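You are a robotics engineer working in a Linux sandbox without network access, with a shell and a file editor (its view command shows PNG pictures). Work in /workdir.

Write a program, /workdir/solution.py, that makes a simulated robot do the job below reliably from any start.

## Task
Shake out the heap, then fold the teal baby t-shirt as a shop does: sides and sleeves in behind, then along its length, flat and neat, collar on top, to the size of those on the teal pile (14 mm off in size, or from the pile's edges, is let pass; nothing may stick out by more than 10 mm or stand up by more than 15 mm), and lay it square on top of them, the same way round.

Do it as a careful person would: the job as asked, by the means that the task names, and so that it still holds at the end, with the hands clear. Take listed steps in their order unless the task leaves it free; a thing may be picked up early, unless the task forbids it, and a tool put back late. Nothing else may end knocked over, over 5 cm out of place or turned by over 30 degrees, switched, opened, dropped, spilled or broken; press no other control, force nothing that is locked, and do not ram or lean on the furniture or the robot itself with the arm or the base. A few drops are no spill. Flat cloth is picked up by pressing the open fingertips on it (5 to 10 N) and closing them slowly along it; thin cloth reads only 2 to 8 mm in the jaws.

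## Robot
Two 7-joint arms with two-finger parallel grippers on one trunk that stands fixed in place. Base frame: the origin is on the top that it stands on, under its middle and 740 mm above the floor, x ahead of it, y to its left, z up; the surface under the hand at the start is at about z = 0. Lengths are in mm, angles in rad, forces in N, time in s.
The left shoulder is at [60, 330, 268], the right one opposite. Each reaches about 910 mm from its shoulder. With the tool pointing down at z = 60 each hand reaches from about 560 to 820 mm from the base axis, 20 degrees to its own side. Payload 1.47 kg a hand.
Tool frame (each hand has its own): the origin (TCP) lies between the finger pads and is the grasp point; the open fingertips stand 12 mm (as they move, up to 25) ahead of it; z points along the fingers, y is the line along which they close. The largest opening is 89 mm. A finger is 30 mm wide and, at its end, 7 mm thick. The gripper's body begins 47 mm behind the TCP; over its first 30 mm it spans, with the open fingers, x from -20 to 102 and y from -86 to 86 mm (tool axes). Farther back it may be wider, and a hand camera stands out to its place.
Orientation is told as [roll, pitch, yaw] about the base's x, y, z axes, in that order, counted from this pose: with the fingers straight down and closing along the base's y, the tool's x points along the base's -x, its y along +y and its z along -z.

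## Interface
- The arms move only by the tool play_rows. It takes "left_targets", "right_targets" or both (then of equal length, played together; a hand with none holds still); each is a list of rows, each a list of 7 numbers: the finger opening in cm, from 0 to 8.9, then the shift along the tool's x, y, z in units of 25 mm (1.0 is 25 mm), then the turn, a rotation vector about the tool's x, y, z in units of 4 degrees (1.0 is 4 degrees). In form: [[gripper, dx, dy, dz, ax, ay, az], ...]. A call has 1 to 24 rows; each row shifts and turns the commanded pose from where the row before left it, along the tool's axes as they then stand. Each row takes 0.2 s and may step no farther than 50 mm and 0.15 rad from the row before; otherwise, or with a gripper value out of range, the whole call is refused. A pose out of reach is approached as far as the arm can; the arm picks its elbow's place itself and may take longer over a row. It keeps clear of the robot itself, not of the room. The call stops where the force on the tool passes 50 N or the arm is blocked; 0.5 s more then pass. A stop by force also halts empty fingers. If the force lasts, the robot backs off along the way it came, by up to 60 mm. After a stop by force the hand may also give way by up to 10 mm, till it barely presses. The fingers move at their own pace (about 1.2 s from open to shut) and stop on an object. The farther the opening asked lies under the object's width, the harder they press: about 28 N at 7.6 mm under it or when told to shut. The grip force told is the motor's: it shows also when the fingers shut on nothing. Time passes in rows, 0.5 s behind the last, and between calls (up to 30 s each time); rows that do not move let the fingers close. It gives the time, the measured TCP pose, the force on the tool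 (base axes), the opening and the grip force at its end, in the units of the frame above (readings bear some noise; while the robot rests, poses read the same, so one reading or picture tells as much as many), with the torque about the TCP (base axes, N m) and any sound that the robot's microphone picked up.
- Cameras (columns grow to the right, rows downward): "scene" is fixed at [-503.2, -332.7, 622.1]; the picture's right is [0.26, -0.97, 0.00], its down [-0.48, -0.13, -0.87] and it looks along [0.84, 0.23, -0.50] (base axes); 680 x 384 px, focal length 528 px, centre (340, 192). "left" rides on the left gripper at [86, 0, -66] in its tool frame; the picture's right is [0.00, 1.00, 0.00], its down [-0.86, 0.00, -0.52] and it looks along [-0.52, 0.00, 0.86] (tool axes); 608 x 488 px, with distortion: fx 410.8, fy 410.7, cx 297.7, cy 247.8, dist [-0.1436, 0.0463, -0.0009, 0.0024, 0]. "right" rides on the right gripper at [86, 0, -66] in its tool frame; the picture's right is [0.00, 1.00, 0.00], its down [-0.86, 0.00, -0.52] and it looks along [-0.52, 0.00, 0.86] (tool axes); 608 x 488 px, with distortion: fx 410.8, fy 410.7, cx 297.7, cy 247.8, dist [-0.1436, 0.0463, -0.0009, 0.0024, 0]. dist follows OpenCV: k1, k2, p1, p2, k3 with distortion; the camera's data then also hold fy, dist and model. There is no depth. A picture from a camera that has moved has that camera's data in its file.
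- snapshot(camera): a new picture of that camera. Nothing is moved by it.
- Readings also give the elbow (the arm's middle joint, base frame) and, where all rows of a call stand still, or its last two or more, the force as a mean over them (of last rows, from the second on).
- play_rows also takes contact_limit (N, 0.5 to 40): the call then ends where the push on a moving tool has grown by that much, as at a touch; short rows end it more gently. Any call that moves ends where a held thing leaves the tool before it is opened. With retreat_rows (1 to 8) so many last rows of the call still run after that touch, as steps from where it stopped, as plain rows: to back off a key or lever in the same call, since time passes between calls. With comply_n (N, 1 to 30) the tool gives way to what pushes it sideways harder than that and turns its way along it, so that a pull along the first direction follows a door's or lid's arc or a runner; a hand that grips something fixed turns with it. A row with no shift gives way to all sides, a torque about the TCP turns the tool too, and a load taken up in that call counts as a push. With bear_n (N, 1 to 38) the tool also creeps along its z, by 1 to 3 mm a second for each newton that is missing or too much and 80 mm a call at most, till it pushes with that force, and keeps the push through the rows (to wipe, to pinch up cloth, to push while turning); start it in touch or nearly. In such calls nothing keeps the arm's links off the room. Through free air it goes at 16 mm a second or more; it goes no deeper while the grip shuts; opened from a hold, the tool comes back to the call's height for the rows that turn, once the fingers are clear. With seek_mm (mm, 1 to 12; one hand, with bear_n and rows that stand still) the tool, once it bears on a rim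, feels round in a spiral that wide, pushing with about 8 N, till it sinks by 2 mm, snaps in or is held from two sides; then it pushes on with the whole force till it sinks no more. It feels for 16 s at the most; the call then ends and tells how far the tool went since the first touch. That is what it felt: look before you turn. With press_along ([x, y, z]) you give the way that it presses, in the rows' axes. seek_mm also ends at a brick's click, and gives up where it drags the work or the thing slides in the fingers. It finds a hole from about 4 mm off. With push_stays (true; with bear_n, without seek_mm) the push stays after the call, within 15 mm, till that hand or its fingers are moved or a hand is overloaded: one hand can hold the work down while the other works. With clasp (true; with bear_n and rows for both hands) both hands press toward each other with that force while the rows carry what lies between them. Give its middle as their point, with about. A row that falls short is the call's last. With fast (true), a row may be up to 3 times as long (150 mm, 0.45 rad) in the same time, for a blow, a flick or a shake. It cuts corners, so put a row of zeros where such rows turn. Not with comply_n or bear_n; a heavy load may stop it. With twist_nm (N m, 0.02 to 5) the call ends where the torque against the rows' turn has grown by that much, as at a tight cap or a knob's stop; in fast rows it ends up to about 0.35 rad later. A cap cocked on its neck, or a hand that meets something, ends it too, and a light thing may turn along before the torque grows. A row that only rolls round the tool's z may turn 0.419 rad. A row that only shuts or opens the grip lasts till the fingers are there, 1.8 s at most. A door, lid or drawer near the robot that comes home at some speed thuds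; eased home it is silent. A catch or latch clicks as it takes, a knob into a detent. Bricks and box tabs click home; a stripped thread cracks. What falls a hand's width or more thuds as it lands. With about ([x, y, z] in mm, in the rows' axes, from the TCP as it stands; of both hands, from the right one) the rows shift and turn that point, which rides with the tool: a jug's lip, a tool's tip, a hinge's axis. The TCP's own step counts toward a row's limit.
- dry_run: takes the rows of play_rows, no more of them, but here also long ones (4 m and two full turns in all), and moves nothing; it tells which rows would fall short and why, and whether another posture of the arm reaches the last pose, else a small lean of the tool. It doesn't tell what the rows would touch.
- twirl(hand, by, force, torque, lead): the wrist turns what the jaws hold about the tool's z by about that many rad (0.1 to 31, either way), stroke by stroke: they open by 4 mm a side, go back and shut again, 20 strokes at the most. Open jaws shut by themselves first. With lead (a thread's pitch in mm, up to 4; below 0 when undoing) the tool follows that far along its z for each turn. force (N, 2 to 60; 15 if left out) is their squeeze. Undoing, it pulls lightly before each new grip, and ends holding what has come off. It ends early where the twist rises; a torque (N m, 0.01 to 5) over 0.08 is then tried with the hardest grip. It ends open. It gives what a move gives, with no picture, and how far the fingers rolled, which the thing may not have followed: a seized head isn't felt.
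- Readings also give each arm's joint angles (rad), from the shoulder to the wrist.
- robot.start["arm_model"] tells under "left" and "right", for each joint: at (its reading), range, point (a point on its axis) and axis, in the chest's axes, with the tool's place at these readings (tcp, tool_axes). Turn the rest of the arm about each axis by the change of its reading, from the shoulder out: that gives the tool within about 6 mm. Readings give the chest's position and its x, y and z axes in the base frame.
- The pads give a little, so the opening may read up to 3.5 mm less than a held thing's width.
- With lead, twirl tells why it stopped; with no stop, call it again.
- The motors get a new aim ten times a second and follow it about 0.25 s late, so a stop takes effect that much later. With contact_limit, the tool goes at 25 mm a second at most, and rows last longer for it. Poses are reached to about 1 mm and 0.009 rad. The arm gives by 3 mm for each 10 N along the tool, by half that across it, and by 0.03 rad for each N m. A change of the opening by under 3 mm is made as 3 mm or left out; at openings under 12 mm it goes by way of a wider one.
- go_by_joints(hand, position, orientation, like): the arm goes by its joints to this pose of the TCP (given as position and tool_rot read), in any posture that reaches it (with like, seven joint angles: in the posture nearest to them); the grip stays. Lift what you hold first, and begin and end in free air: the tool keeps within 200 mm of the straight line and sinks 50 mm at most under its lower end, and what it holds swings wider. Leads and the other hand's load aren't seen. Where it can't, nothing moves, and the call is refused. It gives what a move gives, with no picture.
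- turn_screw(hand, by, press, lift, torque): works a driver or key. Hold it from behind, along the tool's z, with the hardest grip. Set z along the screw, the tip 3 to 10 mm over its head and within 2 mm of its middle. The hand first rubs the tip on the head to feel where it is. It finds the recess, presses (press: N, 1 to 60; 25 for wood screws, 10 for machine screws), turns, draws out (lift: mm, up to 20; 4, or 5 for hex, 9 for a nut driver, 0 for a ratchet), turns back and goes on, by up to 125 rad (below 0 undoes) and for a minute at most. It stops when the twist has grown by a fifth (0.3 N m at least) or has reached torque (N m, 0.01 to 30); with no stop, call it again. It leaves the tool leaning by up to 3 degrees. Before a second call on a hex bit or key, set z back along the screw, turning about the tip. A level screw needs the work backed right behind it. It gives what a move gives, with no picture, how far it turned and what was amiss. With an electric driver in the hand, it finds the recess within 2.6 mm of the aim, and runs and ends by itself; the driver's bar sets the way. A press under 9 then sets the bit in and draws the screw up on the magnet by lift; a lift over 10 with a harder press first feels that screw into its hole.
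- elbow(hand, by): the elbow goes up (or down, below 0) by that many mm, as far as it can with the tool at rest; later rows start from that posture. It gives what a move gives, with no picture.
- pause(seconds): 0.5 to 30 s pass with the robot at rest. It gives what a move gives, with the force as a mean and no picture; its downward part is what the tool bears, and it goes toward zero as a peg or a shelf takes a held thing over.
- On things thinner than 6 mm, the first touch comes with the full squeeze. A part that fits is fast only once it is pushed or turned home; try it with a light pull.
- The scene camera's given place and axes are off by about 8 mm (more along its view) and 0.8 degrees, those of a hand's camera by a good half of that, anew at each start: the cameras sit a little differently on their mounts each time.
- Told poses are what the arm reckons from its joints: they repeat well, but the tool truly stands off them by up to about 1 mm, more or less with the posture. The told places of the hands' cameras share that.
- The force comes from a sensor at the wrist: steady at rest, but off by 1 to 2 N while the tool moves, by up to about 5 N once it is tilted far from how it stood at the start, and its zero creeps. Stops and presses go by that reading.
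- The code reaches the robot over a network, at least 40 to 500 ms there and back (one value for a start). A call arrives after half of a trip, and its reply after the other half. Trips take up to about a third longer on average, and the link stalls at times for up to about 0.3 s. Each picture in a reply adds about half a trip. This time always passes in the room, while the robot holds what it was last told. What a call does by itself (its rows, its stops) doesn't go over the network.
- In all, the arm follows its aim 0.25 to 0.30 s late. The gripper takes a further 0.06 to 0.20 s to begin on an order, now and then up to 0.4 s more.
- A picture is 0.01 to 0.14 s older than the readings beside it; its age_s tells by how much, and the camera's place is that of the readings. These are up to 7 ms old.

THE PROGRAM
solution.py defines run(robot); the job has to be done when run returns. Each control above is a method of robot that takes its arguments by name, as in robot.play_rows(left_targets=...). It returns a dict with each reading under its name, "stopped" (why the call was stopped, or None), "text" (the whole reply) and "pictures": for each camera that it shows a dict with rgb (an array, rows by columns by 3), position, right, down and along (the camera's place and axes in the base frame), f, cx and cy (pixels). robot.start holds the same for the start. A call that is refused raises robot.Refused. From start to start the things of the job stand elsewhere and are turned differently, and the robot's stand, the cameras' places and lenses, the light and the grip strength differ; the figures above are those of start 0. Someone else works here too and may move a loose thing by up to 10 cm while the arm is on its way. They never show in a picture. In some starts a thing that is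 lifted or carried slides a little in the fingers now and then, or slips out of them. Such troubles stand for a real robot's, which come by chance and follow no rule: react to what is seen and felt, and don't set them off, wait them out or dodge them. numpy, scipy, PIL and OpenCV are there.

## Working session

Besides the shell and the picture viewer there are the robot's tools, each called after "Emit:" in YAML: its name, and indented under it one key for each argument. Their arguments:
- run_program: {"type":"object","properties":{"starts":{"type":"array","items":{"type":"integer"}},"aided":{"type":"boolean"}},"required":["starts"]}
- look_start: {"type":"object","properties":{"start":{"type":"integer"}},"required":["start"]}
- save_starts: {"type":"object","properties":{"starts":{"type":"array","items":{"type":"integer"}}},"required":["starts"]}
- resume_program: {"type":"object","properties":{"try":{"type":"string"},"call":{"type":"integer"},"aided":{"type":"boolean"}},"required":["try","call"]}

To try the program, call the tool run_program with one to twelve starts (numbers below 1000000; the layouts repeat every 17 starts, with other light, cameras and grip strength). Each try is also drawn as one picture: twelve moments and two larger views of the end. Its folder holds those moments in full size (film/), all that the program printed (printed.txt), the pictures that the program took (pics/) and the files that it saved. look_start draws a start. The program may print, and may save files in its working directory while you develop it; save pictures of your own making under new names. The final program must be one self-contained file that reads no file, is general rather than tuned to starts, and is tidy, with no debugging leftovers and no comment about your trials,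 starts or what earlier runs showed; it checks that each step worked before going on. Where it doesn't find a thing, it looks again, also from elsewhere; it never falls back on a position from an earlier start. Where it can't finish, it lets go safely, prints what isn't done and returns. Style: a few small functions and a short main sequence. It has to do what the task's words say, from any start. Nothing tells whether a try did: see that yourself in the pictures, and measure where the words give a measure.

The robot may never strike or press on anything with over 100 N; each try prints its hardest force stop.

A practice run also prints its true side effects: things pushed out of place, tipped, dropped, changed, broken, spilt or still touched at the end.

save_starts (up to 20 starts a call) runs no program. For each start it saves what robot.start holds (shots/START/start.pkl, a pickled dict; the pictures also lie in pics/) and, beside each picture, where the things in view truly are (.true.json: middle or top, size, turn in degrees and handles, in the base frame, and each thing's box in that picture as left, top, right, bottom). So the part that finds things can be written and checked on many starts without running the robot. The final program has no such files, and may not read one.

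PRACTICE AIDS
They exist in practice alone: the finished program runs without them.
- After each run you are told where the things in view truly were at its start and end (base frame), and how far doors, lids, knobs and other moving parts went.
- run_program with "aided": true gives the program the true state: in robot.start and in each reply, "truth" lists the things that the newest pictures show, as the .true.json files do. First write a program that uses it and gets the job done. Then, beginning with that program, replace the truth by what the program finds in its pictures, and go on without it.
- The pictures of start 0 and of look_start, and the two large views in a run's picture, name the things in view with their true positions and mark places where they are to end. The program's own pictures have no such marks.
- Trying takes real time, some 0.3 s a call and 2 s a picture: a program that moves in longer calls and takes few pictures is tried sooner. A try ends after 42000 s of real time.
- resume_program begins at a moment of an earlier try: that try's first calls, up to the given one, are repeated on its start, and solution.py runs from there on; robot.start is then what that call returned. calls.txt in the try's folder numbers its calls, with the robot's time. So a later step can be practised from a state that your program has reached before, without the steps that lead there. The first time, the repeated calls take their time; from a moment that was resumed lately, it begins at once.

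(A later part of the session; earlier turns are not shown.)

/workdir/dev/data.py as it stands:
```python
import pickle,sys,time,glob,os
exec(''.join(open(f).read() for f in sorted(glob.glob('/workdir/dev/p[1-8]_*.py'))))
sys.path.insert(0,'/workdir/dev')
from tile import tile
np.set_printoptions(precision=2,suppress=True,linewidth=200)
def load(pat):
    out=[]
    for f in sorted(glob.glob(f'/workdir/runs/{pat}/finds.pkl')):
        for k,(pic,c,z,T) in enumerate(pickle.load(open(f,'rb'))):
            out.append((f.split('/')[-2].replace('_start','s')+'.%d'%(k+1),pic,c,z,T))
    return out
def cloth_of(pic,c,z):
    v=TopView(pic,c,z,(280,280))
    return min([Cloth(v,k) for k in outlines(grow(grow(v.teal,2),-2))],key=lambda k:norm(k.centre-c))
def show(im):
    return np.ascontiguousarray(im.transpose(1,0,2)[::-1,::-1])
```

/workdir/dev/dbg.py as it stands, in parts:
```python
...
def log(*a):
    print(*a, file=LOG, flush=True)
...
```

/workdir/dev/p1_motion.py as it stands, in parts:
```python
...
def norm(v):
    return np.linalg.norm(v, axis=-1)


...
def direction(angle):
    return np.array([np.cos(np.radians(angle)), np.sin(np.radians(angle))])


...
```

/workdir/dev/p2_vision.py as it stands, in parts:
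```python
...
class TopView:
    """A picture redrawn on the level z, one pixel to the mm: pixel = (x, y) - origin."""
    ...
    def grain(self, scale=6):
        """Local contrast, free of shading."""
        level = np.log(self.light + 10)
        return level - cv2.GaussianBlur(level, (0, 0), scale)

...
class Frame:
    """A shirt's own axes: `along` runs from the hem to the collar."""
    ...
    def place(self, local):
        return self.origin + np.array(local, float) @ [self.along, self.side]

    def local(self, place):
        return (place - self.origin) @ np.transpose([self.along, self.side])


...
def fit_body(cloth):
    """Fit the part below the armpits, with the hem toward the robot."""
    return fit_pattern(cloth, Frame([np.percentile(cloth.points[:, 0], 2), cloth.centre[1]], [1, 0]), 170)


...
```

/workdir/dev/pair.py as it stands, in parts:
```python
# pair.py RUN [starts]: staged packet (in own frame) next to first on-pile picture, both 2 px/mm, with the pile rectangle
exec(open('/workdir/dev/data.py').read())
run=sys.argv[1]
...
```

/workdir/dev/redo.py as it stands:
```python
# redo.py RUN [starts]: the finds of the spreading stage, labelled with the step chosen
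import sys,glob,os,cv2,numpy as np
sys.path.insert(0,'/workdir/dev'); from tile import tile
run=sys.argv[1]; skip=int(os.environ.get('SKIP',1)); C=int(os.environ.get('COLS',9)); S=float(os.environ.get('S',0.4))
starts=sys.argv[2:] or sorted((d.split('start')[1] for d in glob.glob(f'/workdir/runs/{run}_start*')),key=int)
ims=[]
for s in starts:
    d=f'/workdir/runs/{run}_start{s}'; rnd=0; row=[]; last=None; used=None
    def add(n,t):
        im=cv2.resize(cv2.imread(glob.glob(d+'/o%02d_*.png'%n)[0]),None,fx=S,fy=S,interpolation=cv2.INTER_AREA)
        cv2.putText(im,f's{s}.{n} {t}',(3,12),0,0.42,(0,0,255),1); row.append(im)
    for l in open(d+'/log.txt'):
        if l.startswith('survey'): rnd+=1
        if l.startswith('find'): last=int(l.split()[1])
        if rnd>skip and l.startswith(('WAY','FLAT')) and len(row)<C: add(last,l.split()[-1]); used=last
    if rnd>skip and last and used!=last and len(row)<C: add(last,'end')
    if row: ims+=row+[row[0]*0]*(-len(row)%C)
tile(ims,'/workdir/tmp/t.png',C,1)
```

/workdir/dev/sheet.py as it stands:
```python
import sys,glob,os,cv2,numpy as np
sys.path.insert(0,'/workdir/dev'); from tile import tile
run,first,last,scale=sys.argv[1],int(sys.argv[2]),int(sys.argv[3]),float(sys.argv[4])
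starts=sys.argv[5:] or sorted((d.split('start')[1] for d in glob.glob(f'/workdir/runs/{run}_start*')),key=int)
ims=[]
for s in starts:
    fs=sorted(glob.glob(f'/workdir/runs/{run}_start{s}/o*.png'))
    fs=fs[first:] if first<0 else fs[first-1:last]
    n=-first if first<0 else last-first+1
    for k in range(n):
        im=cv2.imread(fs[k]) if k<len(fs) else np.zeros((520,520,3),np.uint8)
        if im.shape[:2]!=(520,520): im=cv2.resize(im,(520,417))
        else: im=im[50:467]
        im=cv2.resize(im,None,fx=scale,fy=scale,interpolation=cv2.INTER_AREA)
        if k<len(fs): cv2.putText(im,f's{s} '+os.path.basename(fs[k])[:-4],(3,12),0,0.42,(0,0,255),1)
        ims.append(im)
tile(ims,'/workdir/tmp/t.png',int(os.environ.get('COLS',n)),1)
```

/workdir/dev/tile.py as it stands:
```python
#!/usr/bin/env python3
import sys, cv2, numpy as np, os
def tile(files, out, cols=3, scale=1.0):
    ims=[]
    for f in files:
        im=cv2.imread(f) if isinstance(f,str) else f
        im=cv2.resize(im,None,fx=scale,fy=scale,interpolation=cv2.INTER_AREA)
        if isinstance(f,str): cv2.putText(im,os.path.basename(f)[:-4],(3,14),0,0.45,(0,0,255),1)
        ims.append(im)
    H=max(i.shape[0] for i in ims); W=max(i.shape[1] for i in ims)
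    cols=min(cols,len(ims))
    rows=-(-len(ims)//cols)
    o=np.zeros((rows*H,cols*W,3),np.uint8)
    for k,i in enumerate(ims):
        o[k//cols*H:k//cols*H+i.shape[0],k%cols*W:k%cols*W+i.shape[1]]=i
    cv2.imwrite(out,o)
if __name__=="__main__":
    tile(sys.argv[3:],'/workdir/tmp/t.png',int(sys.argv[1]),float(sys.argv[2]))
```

View /workdir/tmp/t.png

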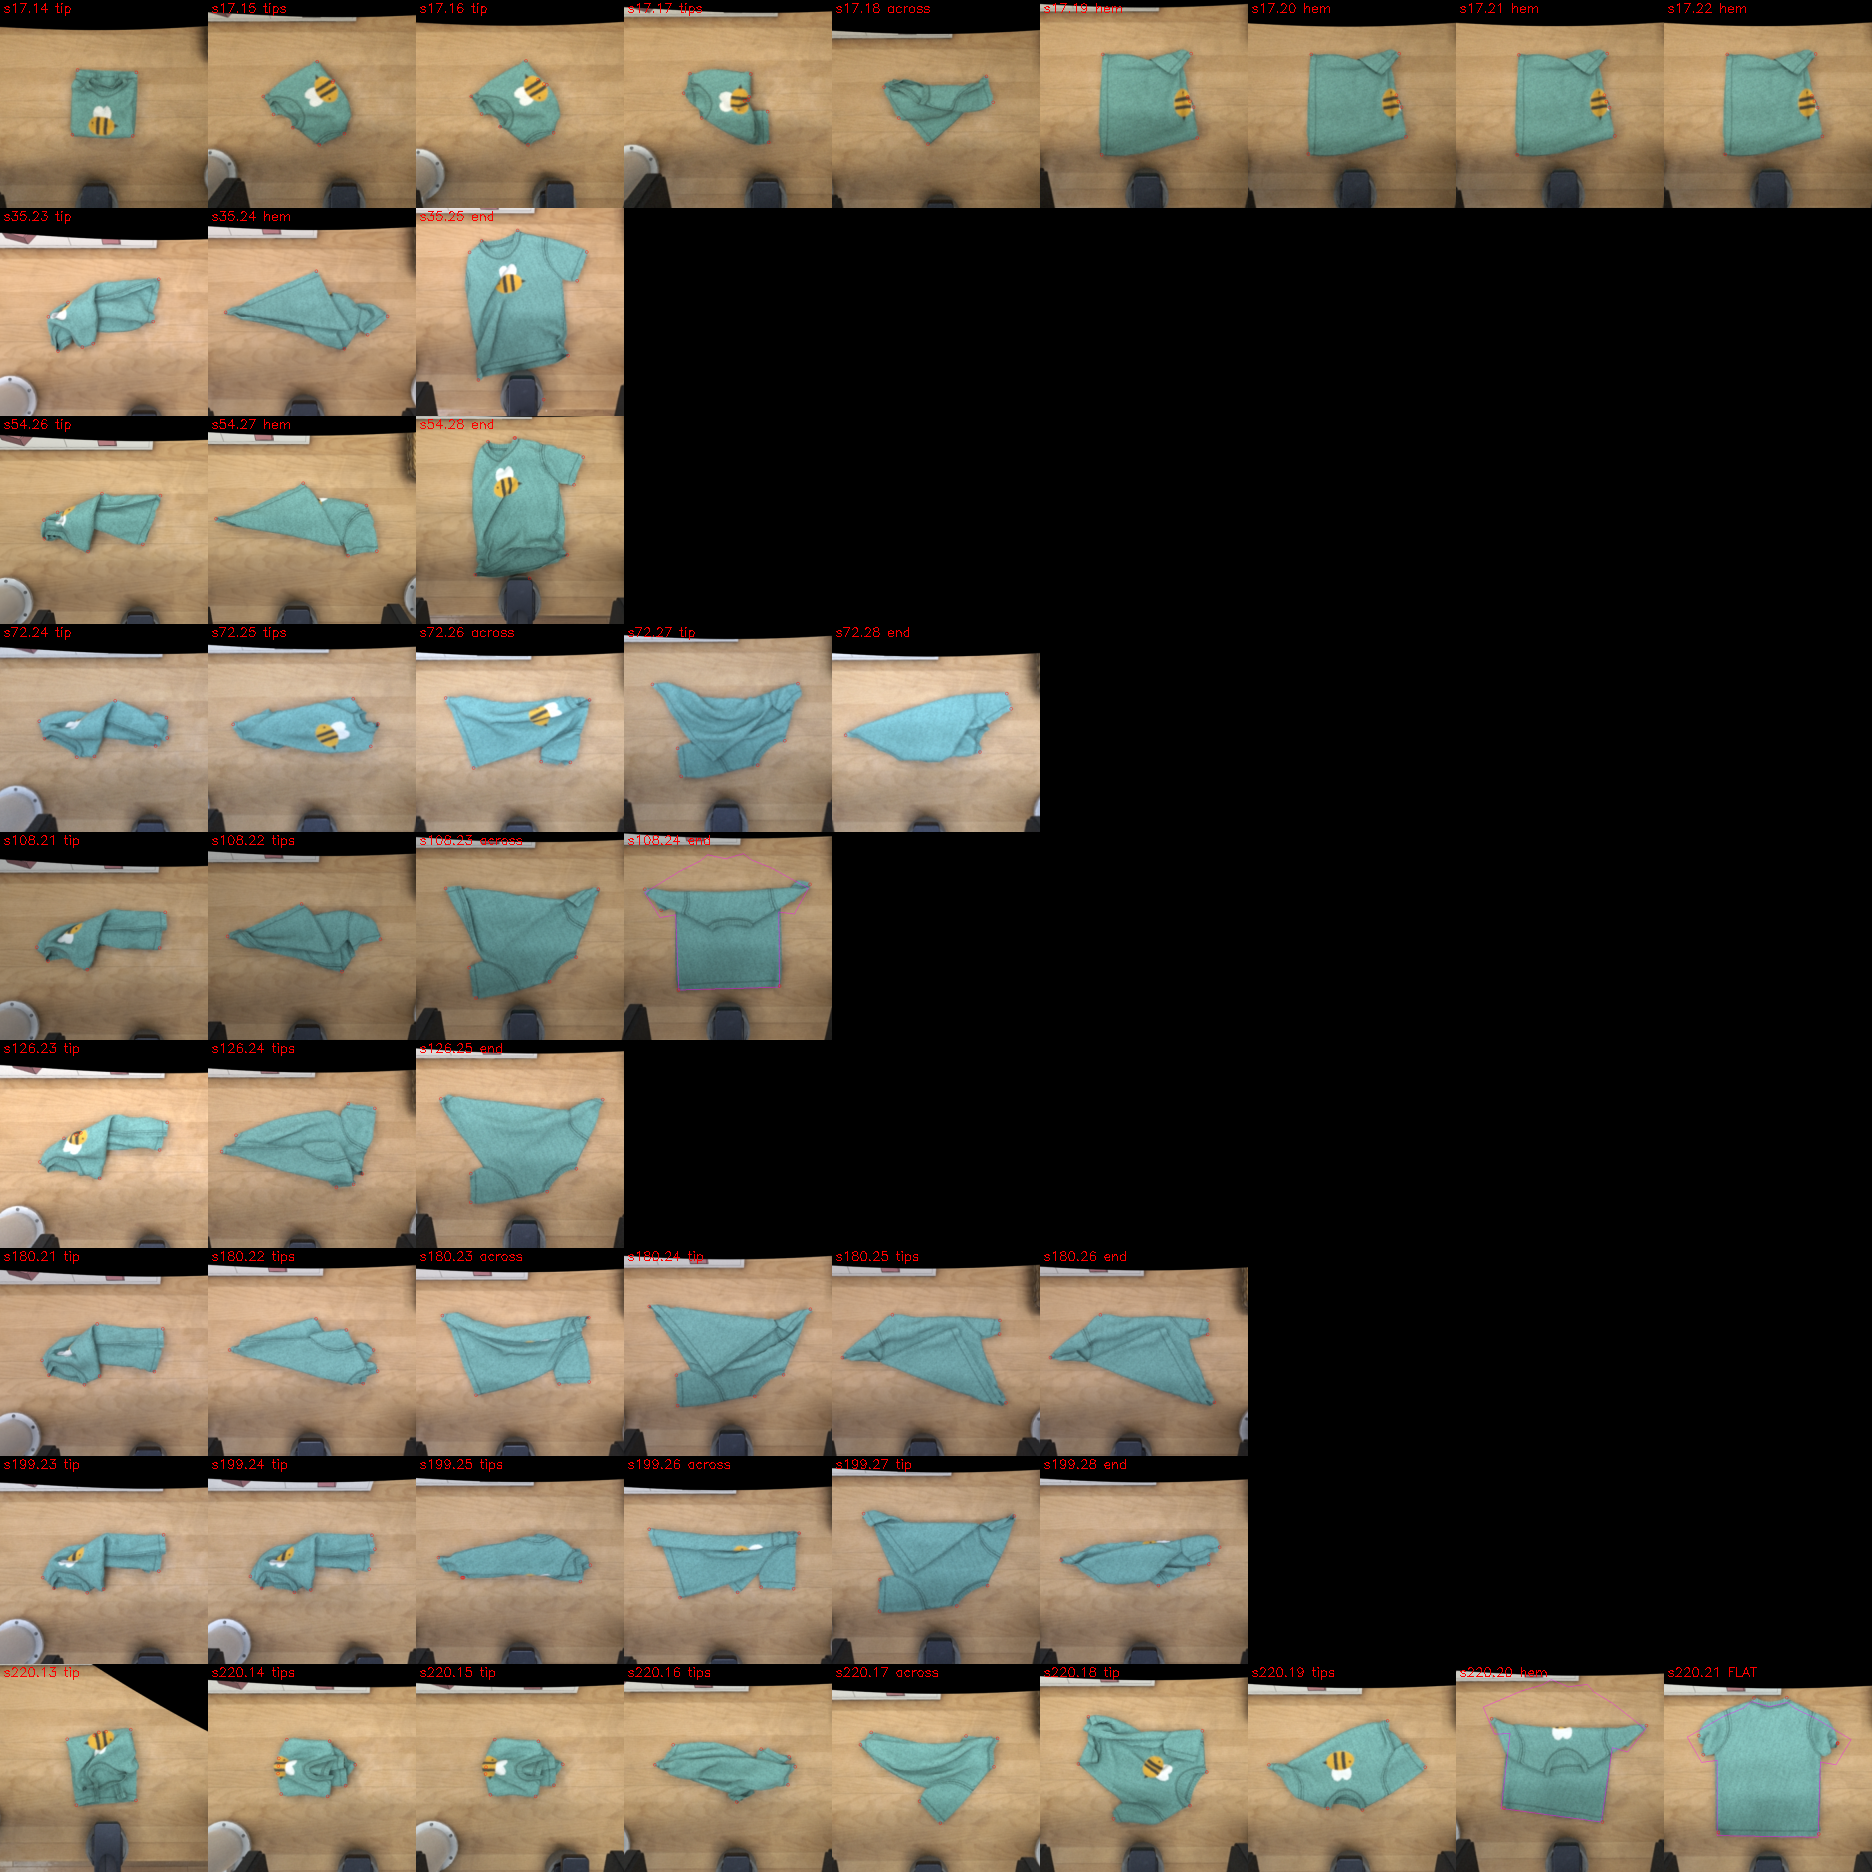

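```bash
cd /workdir
python3 - <<'E'
import pickle
F=pickle.load(open('/workdir/runs/035_start108/finds.pkl','rb'))
for f in F[-9:-5]: print(f[3])
E
grep -n "SETBACK" -B6 runs/035_start199/log.txt | cut -c1-1100 | sed -n '8,20p'; echo; grep -n "hem at" -B8 -A12 runs/035_start220/log.txt | cut -c1-220
```

```text
{'name': 'teal baby t-shirt', 'centre': [189.0, -478.0, 51.0], 'corners': [[112.0, -544.0, 51.0], [272.0, -556.0, 57.0], [290.0, -404.0, 50.0], [121.0, -401.0, 51.0]], 'top_z': 72.0, 'own_corners': [[280.0, -449.0, 60.0], [272.0, -527.0, 58.0], [199.0, -442.0, 50.0], [197.0, -511.0, 52.0]], 'lies_open': 0.29, 'neck': [261.0, -485.0, 51.0], 'piles': [([202, -480, 30], -6), ([210, -483, 10], -9)]}
{'name': 'teal baby t-shirt', 'centre': [189.0, -477.0, 51.0], 'corners': [[112.0, -544.0, 51.0], [272.0, -556.0, 57.0], [290.0, -404.0, 50.0], [121.0, -401.0, 50.0]], 'top_z': 73.0, 'own_corners': [[280.0, -449.0, 60.0], [272.0, -527.0, 58.0], [200.0, -441.0, 50.0], [197.0, -511.0, 52.0]], 'lies_open': 0.29, 'neck': [261.0, -484.0, 51.0], 'piles': [([202, -480, 30], -6), ([210, -483, 10], -9)]}
{'name': 'teal baby t-shirt', 'centre': [189.0, -477.0, 51.0], 'corners': [[112.0, -544.0, 51.0], [272.0, -556.0, 57.0], [290.0, -404.0, 50.0], [121.0, -401.0, 50.0]], 'top_z': 73.0, 'own_corners': [[280.0, -449.0, 60.0], [272.0, -527.0, 58.0], [200.0, -441.0, 50.0], [197.0, -511.0, 52.0]], 'lies_open': 0.29, 'neck': [261.0, -484.0, 51.0], 'piles': [([202, -480, 30], -6), ([210, -483, 10], -9)]}
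{'name': 'teal baby t-shirt', 'centre': [189.0, -477.0, 51.0], 'corners': [[112.0, -544.0, 51.0], [272.0, -556.0, 57.0], [290.0, -404.0, 50.0], [121.0, -401.0, 50.0]], 'top_z': 73.0, 'own_corners': [[280.0, -449.0, 60.0], [272.0, -527.0, 58.0], [200.0, -441.0, 50.0], [197.0, -511.0, 52.0]], 'lies_open': 0.29, 'neck': [261.0, -484.0, 51.0], 'piles': [([202, -480, 30], -6), ([210, -483, 10], -9)]}
--
268-sleeves [146. 174.] 48 96 hem [211.  88.] 14 UP
269-WAY tip
270-  assign least 12 {'right': [227.0, 255.0, 2.0, 104.0]}
271-  mv t=601.9 real=2492 l cmd[200, 0, 417, 180, -20, 0, 89] got[196, 0, 428] yaw-180 w88.7 F[0, 0, 0] r cmd[260, -460, 415, 180, 0, 0, 89] got[260, -460, 428] yaw-180 w88.7 F[0, 0, 0] 
272-  mv swing left [260, 460, 328, 180, 0, 0, 89] dt3.4 J[-0.6, -0.8, -0.0, 2.4, -0.0, 1.6, -0.6] 
273-  mv swing right [227, 255, 415, 104, 2, -8, 36] dt4.7 J[1.2, 0.5, 0.1, 0.8, 0.0, 1.7, 2.6] 
274:  SETBACK the right hand fell short by 89 mm | time_s: 612.3 left_position: [260.0, 459.9, 340.4] left_tool_rot: [0.0, 0.0, 3.14] left_ft_force: [-0.3, -0.2, -0.2] left_wrist_torque: [0.05, -0.04, 0.01] left_gripper_width: 88.7 left_finger_force: 0.1 left_joint angles: [-0.548, -0.824, -0.017, 2.382, -0.012, 1.583, -0.562] left_elbow: [-93.0, 236.9, 506.0] right_position: [227.6, 252.1, 220.8] right_tool_rot: [-0.004, -0.14, 1.812] right_ft_force: [-0.1, -0.1, -0.2] right_wrist_torque: [0.02, -0.02, -0.01] right_gripper_width: 49.6 right_finger_force: 0.2 right_joint angles: [1.262, 0.372, 0.007, 1.609, 0.079, 1.04, 2.562] right_elbow: [107.1, -181.8, 522.0] right hand out of reach, approached as far as the arm can: row 3 (row 3: the arm would meet the other arm; short by 12.0 mm and 0.0 rad) left joints allow a turn about the tool's z of: [4.363, -0.349] right joints allow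 a turn about the tool's z of: [0.0, -2.618] chest position:  [-0.548, -0.824, -0.017, 2.382, -0.012, 1.583, -0.562] [1.262, 0.372, 0.007, 1.609, 0.079, 1.04, 2.562]
275-  mv t=612.3 real=2501 l cmd[260, 460, 328, 180, 0, 0, 89] got[260, 460, 340] yaw180 w88.7 F[0, 0, 0] r cmd[227, 255, 107, 104, 2, -8, 36] got[228, 252, 221] yaw104 w49.6 F[0, 0, 0] 
276:  SETBACK the right hand fell short by 89 mm

122-  assign least 2 {'left': [376.0, 75.0, 0.0, 273.0], 'right': [382.0, -53.0, 0.0, 93.0]}
123-  mv swing left [376, 75, 415, 273, 0, 0, 34] dt5.5 J[0.7, -0.2, 0.0, 1.7, 0.0, 1.7, 2.3] 
124-  mv swing right [382, -53, 245, 93, 0, 0, 34] dt4.6 J[0.5, -0.2, 0.2, 2.1, 0.0, 1.2, 2.2] 
125-  mv t=307.5 real=1166 l cmd[376, 75, 106, 273, 0, 0, 34] got[375, 75, 131] yaw-87 w33.6 F[0, 0, 0] r cmd[382, -53, 106, 93, 0, 0, 34] got[382, -53, 130] yaw93 w34.0 F[0, 0, 0] 
126-  mv t=312.4 real=1206 l cmd[359, 74, 0, 273, 0, 0, 0] got[361, 73, 28] yaw-87 w4.0 F[2, 1, 7] r cmd[365, -54, 0, 93, 0, 0, 0] got[368, -52, 28] yaw93 w2.8 F[2, 0, 7] 
127-  mv t=315.4 real=1260 r cmd[365, -54, -1, 93, 0, 0, 0] got[368, -52, 28] yaw93 w3.6 F[3, -1, 10] 
128-  mv t=318.4 real=1307 l cmd[241, 69, 103, 273, 0, 0, 0] got[241, 69, 127] yaw-87 w4.0 F[0, 0, 0] r cmd[247, -59, 103, 93, 0, 0, 0] got[247, -59, 127] yaw93 w2.0 F[0, 0, 0] 
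129-   truth [[113, -33, 27], [108, 31, 16], [224, -16, 37], [237, 19, 41]] [256, 0, 103] 0.33 top 112.0 corners [[99, 77, 12], [104, -70, 6], [308, -59, 24], [284, 93, 14]]
130:hem at 42 [104.  -2.]
131-  mv t=321.6 real=1351 l cmd[150, 60, 20, 273, 0, 0, 0] got[150, 60, 44] yaw-87 w4.0 F[0, 0, 1] r cmd[156, -68, 20, 93, 0, 0, 0] got[156, -68, 44] yaw93 w2.0 F[1, 0, 0] 
132-  mv t=324.4 real=1390 l cmd[124, 59, 130, 273, 0, 0, 24] got[124, 59, 154] yaw-87 w24.0 F[0, 0, 0] r cmd[130, -69, 130, 93, 0, 0, 24] got[130, -70, 155] yaw93 w24.0 F[0, 0, 0] 
133-  mv t=326.9 real=1392 l cmd[124, 59, 415, 273, 0, 0, 24] got[124, 59, 440] yaw-87 w24.0 F[0, 0, 0] r cmd[130, -69, 245, 93, 0, 0, 24] got[130, -69, 270] yaw93 w24.0 F[1, 0, 0] 
134-  mv swing left [260, 460, 415, 180, 0, 0, 89] dt5.2 J[-0.6, -0.7, 0.0, 2.0, -0.0, 1.8, -0.6] 
135-  mv swing right [178, -582, 245, 180, -20, 0, 89] dt5.9 J[-1.3, -0.8, -0.1, 2.6, 0.3, 1.3, -1.4] 
136-  mv t=339.8 real=1403 l cmd[260, 460, 328, 180, 0, 0, 89] got[260, 460, 340] yaw-180 w79.2 F[0, 0, 0] r cmd[178, -582, 227, 180, -20, 0, 89] got[173, -582, 238] yaw-180 w82.4 F[1, 1, 0] 
137-   truth [[110, -36, 27], [101, 28, 15], [205, -20, 9], [199, 15, 11]] [143, -10, 26] 0.3 top 48.0 corners [[90, 75, 11], [102, -74, 5], [273, -61, 28], [255, 97, 18]]
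138-find 10 [ 232. -582.] 26606 whole up hem None misfit 49.9
139-  mv t=344.4 real=1409 l cmd[260, 460, 328, 180, 0, 0, 89] got[260, 460, 340] yaw-180 w88.8 F[0, 0, 0] r cmd[178, -582, 245, 180, -20, 0, 89] got[174, -581, 257] yaw-180 w88.8 F[0, 1, 0] 
140-  mv swing left [144, 29, 245, 150, -17, 10, 89] dt3.8 J[1.5, -0.8, 0.0, 2.7, -0.3, 1.1, 1.1] 
141-  mv swing right [260, -460, 328, 180, 0, 0, 89] dt2.5 J[-0.6, -0.8, -0.0, 2.4, -0.0, 1.6, -0.6] 
142-  mv t=352.2 real=1416 l cmd[144, 29, 227, 150, -17, 10, 89] got[140, 32, 238] yaw150 w88.8 F[0, 1, 0] r cmd[260, -460, 328, 180, 0, 0, 89] got[260, -460, 340] yaw180 w88.8 F[0, 0, 0] 
```

```bash
cd /workdir && cat dev/mock.py; python3 dev/tile.py 5 1.6 $(for s in 17 35 54 72 108 126 144 180 199 220; do echo runs/035_start$s/hem.png; done)
```

```text
"""Kinematic stand-in that replays saved pictures: python3 mock.py <survey run> <picture files...>"""
import sys,os,glob,pickle,json,runpy,cv2,numpy as np
from scipy.spatial.transform import Rotation as Ro
os.makedirs('/workdir/tmp/mock',exist_ok=True); os.chdir('/workdir/tmp/mock')
def loadpic(f):
    j=json.load(open(f[:-4]+'.json')); p={k:(np.array(v) if isinstance(v,list) else v) for k,v in j.items()}
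    p['rgb']=cv2.imread(f)[...,::-1]; return p
def pics(run): return [f for f in sorted(glob.glob(f'/workdir/runs/{run}/pics/*.png')) if not os.path.basename(f).startswith('000')]
D=np.diag([-1.,1,-1])
class Robot:
    class Refused(Exception): pass
    def __init__(s,start,files):
        s.start=pickle.load(open(f'/workdir/shots/{start}/start.pkl','rb')); s.r={k:v for k,v in s.start.items() if k!='pictures'}; s.files=files; s.r['stopped']=None; s.r['text']=''
    def snapshot(s,camera):
        f=s.files.pop(0) if len(s.files)>1 and camera!="scene" else s.files[0]
        return dict(pictures={camera:loadpic(f)})
    def elbow(s,hand,by): return dict(s.r)
    def go_by_joints(s,hand,position,orientation,like):
        s.r[hand+'_position']=list(position); s.r[hand+'_tool_rot']=list(orientation); s.r['stopped']=None; s.r['time_s']+=2; return dict(s.r)
    def pause(s,seconds): return dict(s.r)
    def play_rows(s,fast=False,contact_limit=None,bear_n=None,**t):
        s.r['stopped']=None
        for k,rows in t.items():
            h=k[:-8]; p=np.array(s.r[h+'_position'],float); R=Ro.from_euler('xyz',s.r[h+'_tool_rot']).as_matrix()@D
            assert 1<=len(rows)<=24
            for w,*v in rows:
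                v=np.array(v); m=3 if fast else 1
                assert 0<=w<=8.9 and np.linalg.norm(v[:3])*25<=50*m and np.radians(4*np.linalg.norm(v[3:]))<=0.15*m,(w,v)
                p=p+R@v[:3]*25; R=R@Ro.from_rotvec(v[3:]*4,degrees=True).as_matrix()
            s.r[h+'_position']=p.tolist(); s.r[h+'_tool_rot']=Ro.from_matrix(R@D).as_euler('xyz').tolist(); s.r[h+'_gripper_width']=max(4,w*10)
        if contact_limit: s.r['stopped']='touch, as was asked'
        s.r['time_s']+=0.2*len(rows)+0.7
        return dict(s.r)
if __name__=='__main__':
    files=[]
    for a in sys.argv[2:]:
        run,idx=a.split(':'); P=pics(run)
        for i in idx.split(','):
            files+=P[int(i.split('~')[0]):int(i.split('~')[1])] if '~' in i else [P[int(i)]]
    G=runpy.run_path('/workdir/solution.py'); g=G['run'].__globals__; fs=g['fold_sides']
    if os.environ.get('SIDE'): g['fold_sides']=lambda c,cl,f,w,side: fs(c,cl,f,w,1)
    G['run'](Robot(int(sys.argv[1]),files))
```

View /workdir/tmp/t.png

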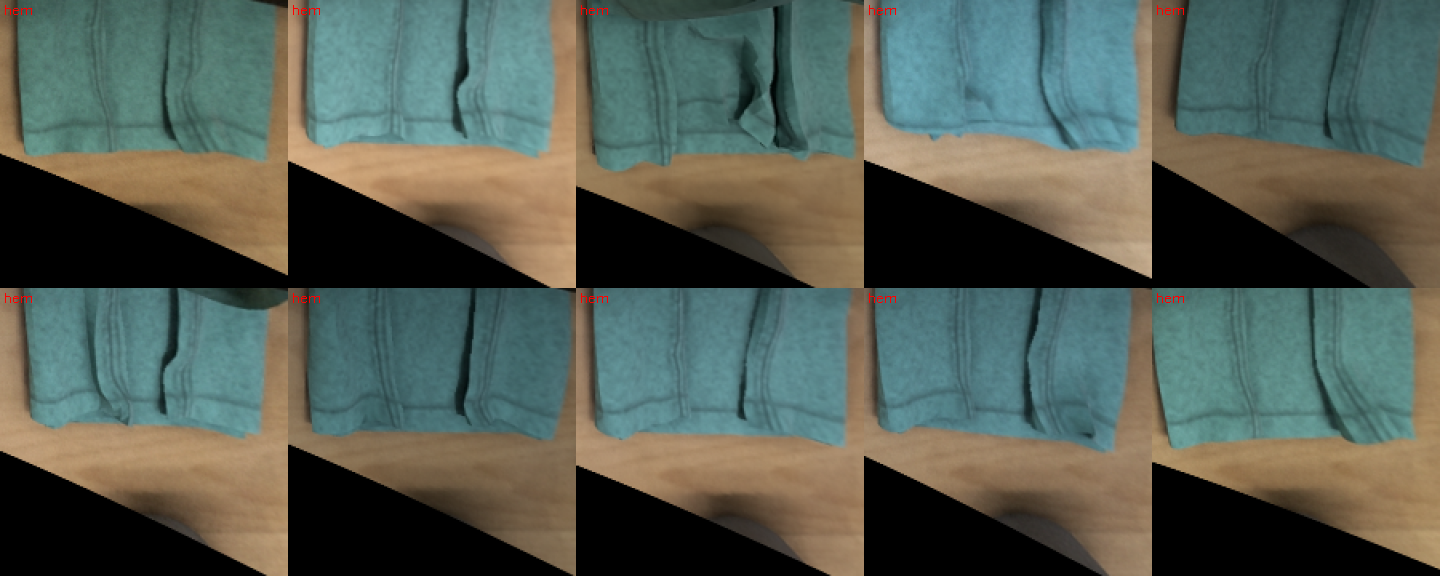

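```bash
cd /workdir && COLS=6 python3 dev/sheet.py 035 5 6 0.6 17 35 54 72 108 126 144 180 199 220; cat dev/collar.py | head -30; python3 dev/collar.py 035; for r in 033 034 035; do for d in runs/${r}_start*; do grep -B7 "^hem at" $d/log.txt | grep -oE " w[0-9]\.[0-9]" | tr -d '\n'; grep -E "^staged" $d/log.txt | tr '\n' ' '; echo " $d"; done; done | grep w
```

```text
import sys,glob,re
for run in sys.argv[1:]:
  for d in sorted(glob.glob(f'/workdir/runs/{run}_start*'),key=lambda d:int(d.split('start')[1])):
    L=open(d+'/log.txt').read().split('\n')
    for i,l in enumerate(L):
        if l.startswith('WAY collar'):
            ws=[];res=''
            for m in L[i+1:]:
                if m.startswith('sleeves'): res=m; break
                if m.startswith('  mv t'):
                    g=re.findall(r'([lr]) cmd\[(-?\d+), (-?\d+), (-?\d+),[^\]]*, (\d+)\] got\[-?\d+, -?\d+, (\d+)\] yaw\S+ w([\d.]+) F\[(-?\d+), (-?\d+), (-?\d+)',m)
                    g=[x for x in g if x[4]=='0']
                    if g: ws.append(' '.join(f'{x[0]}{x[6]}/{x[9]}N' for x in g))
            print(d[-11:].split('_')[-1],re.search(r"'shoulder': (\d+)",L[0]).group(1) if 'shoulder' in L[0] else '',' | '.join(ws),'=>',res[8:42])
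start17  l4.8/1N r2.7/1N | l4.8/1N r2.0/1N => [204. 210.] 5 6 hem [89.  2.] -1 
start35  l0.0/0N r4.8/2N | l5.3/6N | l3.6/6N r4.8/2N => [143. 172.] 27 76 hem [249. -77.] 
start54  l0.0/0N r4.7/2N | l3.6/3N | l2.1/6N r4.4/3N => [148. 178.] 25 49 hem [204.  80.] 
start72  l0.3/1N r5.1/3N | l3.7/2N | l3.7/4N r4.4/2N => [126. 142.] 24 57 hem [250. -84.] 
start108  l4.1/2N r4.8/3N | l4.1/0N r4.1/2N => [195. 183.] 6 10 hem [104.  26.] -
start126  l5.2/2N r2.0/0N | l3.6/3N r0.0/0N => [158. 203.] 7 54 hem [116.  -4.] 1
start144  l3.9/2N r5.1/2N | l3.9/2N r2.3/2N => [205. 208.] 5 7 hem [97.  4.] -1 
start180  l4.8/2N r2.6/2N | l2.6/2N r2.6/2N => [206. 201.] 6 7 hem [103.   3.] -1
start199  l4.1/2N r4.1/3N | l4.1/2N r2.4/2N => [204. 208.] 5 6 hem [85.  9.] -3 
start220  l3.2/2N r4.0/2N | l3.2/1N r4.0/2N => [203. 204.] 5 8 hem [87. -5.] 2 
 w3.2 w3.6 w2.8 w2.8 runs/033_start12
 w5.3 w4.5 w3.9 w3.9 runs/033_start3
 w3.5 w1.3 w3.2 w2.9 w1.9 runs/033_start4
 w4.7 w2.9 w4.0 w2.9 runs/033_start5
 w4.8 w5.2 w4.0 w3.2staged [239. -32.] -16 [175. 167.]  runs/033_start6
 w2.7 w3.1 w2.1 w2.7 runs/033_start7
 w3.6 w4.8 w3.6 w3.6 runs/033_start9
 w4.5 w4.0 w4.0 w3.5staged [ 1. -1.] collar 0.79 bee 152.0  runs/034_start1
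 w4.6 w4.2 w4.2 w2.3staged [-6.  6.] collar 0.78 bee 141.0  runs/034_start10
 w5.2 w3.2 w4.1 w2.8staged [-1. -1.] collar 0.85 bee 153.0  runs/034_start12
 w4.8 w4.5 w4.5 w2.0staged [-7.  7.] collar 0.85 bee 145.0  runs/034_start3
 w7.0 w2.9 w5.1 w6.7 w3.2 runs/034_start4
 w4.7 w2.9 w2.2 w3.2 w4.3 w3.2staged [-2.  6.] collar 0.78 bee 148.0  runs/034_start5
 w4.0 w4.4 w4.0 w3.2staged [-1. -3.] collar 0.81 bee 154.0  runs/034_start8
 w5.2 w5.2 w4.0 w4.0staged [-1.  4.] collar 0.82 bee 156.0  runs/034_start9
 w4.1 w5.3 w3.6 w3.6staged [-4. -4.] collar 0.78 bee 149.0  runs/035_start108
 w5.6 w2.0 w3.6 w4.0 w2.0staged [-1. -6.] collar 0.79 bee 147.0  runs/035_start126
 w4.3 w2.7 w3.5 w3.9 w3.1staged [-4.  7.] collar 0.77 bee 144.0  runs/035_start144
 w4.4 w3.7 w4.1 w3.1staged [-12.  -4.] collar 0.58 bee 137.0  runs/035_start17
 w5.8 w5.1 w3.8 w3.2staged [-8. -0.] collar 0.81 bee 141.0  runs/035_start180
 w4.4 w3.1 w4.4 w2.7staged [-8.  4.] collar 0.81 bee 137.0  runs/035_start199
 w4.0 w2.8 w3.6 w4.0 w2.0 runs/035_start220
 w6.0 w4.1 w4.1 w3.1staged [-2. -7.] collar 0.76 bee 150.0  runs/035_start35
 w4.4 w3.1 w3.9 w2.9staged [-11.  10.] collar 0.82 bee 140.0  runs/035_start54
 w6.1 w4.4 w4.1 w3.7staged [-4. -2.] collar 0.83 bee 148.0  runs/035_start72
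```

View /workdir/tmp/t.png

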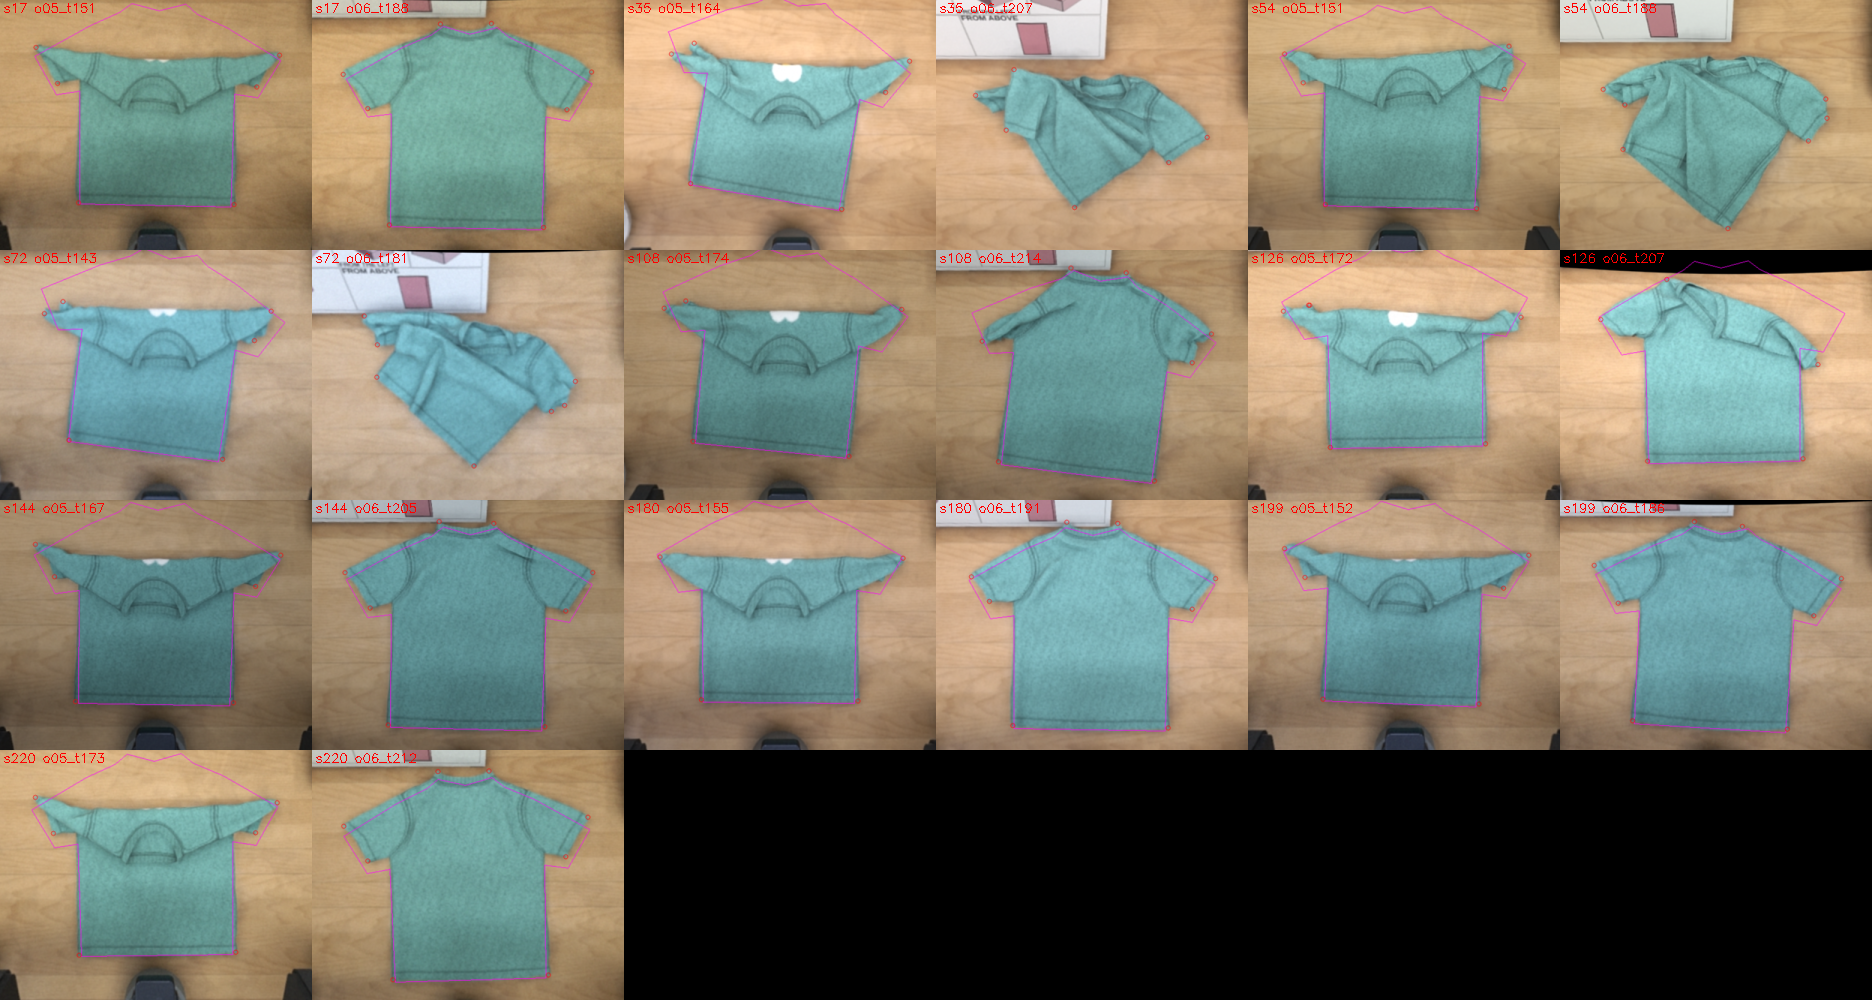

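```bash
cd /workdir && cat > dev/t_skim.py <<'E'
exec(open('/workdir/dev/data.py').read())
import re
ims=[]
for d in [d for run in sys.argv[1:] for d in sorted(glob.glob(f'/workdir/runs/{run}_start*'),key=lambda d:int(d.split('start')[1]))]:
    if not os.path.exists(d+'/finds.pkl'): continue
    F=pickle.load(open(d+'/finds.pkl','rb')); L=open(d+'/log.txt').read().split('\n'); k=-1
    for i,l in enumerate(L):
        if l.startswith('find'):
            c=np.array(l.split('[')[1].split(']')[0].split(),float)
            k=next(j for j in range(k+1,len(F)) if norm(F[j][1]-c)<1)
        if l.startswith('WAY collar'):
            pic,c,z,T=F[k]; cl=cloth_of(pic,c,z); body,_=fit_body(cl)
            plan=eval(L[i+1].split(' ',5)[5]); ws=[]
            for m in L[i+1:]:
                if m.startswith('sleeves'): res=m.split(']')[1].split()[:2]; break
                g=[x for x in re.findall(r'([lr]) cmd\[[^\]]*, (\d+)\] got\[[^\]]*\] yaw\S+ w([\d.]+) F\[-?\d+, -?\d+, (-?\d+)',m) if x[1]=='0']
                if g: ws.append(' '.join(f'{x[0]}{x[2]}' for x in g))
            S=1.5; f=Frame(body.place([190,0]),body.along); v=TopView(pic,c,6,(280,280))
            m=np.c_[-f.side/S,-f.along/S,f.place([80,150])-v.origin]
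            g=np.clip(128+v.grain(10)*500,0,255).astype(np.uint8)
            im=cv2.cvtColor(cv2.warpAffine(g,m,(450,240),flags=cv2.WARP_INVERSE_MAP|cv2.INTER_LINEAR),cv2.COLOR_GRAY2BGR)
            px=lambda p: np.round(([80,150]-f.local(np.array(p)))[...,::-1]*S).astype(np.int32)
            for h,(x,y,zz,yaw) in plan.items():
                for a,b in ((20,27),(-20,-27)):
                    cv2.polylines(im,[px(Frame([x,y],direction(yaw)).place([[-15,a],[15,a],[15,b],[-15,b]]))],True,(0,0,255),1)
            cv2.circle(im,tuple(px(T['neck'][:2]).tolist()),3,(0,255,0),1)
            cv2.putText(im,d.split('/')[-1].replace('start','')+' '+'|'.join(ws)+' '+'/'.join(res),(3,232),0,0.45,(255,0,0),1); ims.append(im)
tile(ims,'/workdir/tmp/t.png',4,1)
E
python3 dev/t_skim.py 034 035
```

```text
(no output)
```

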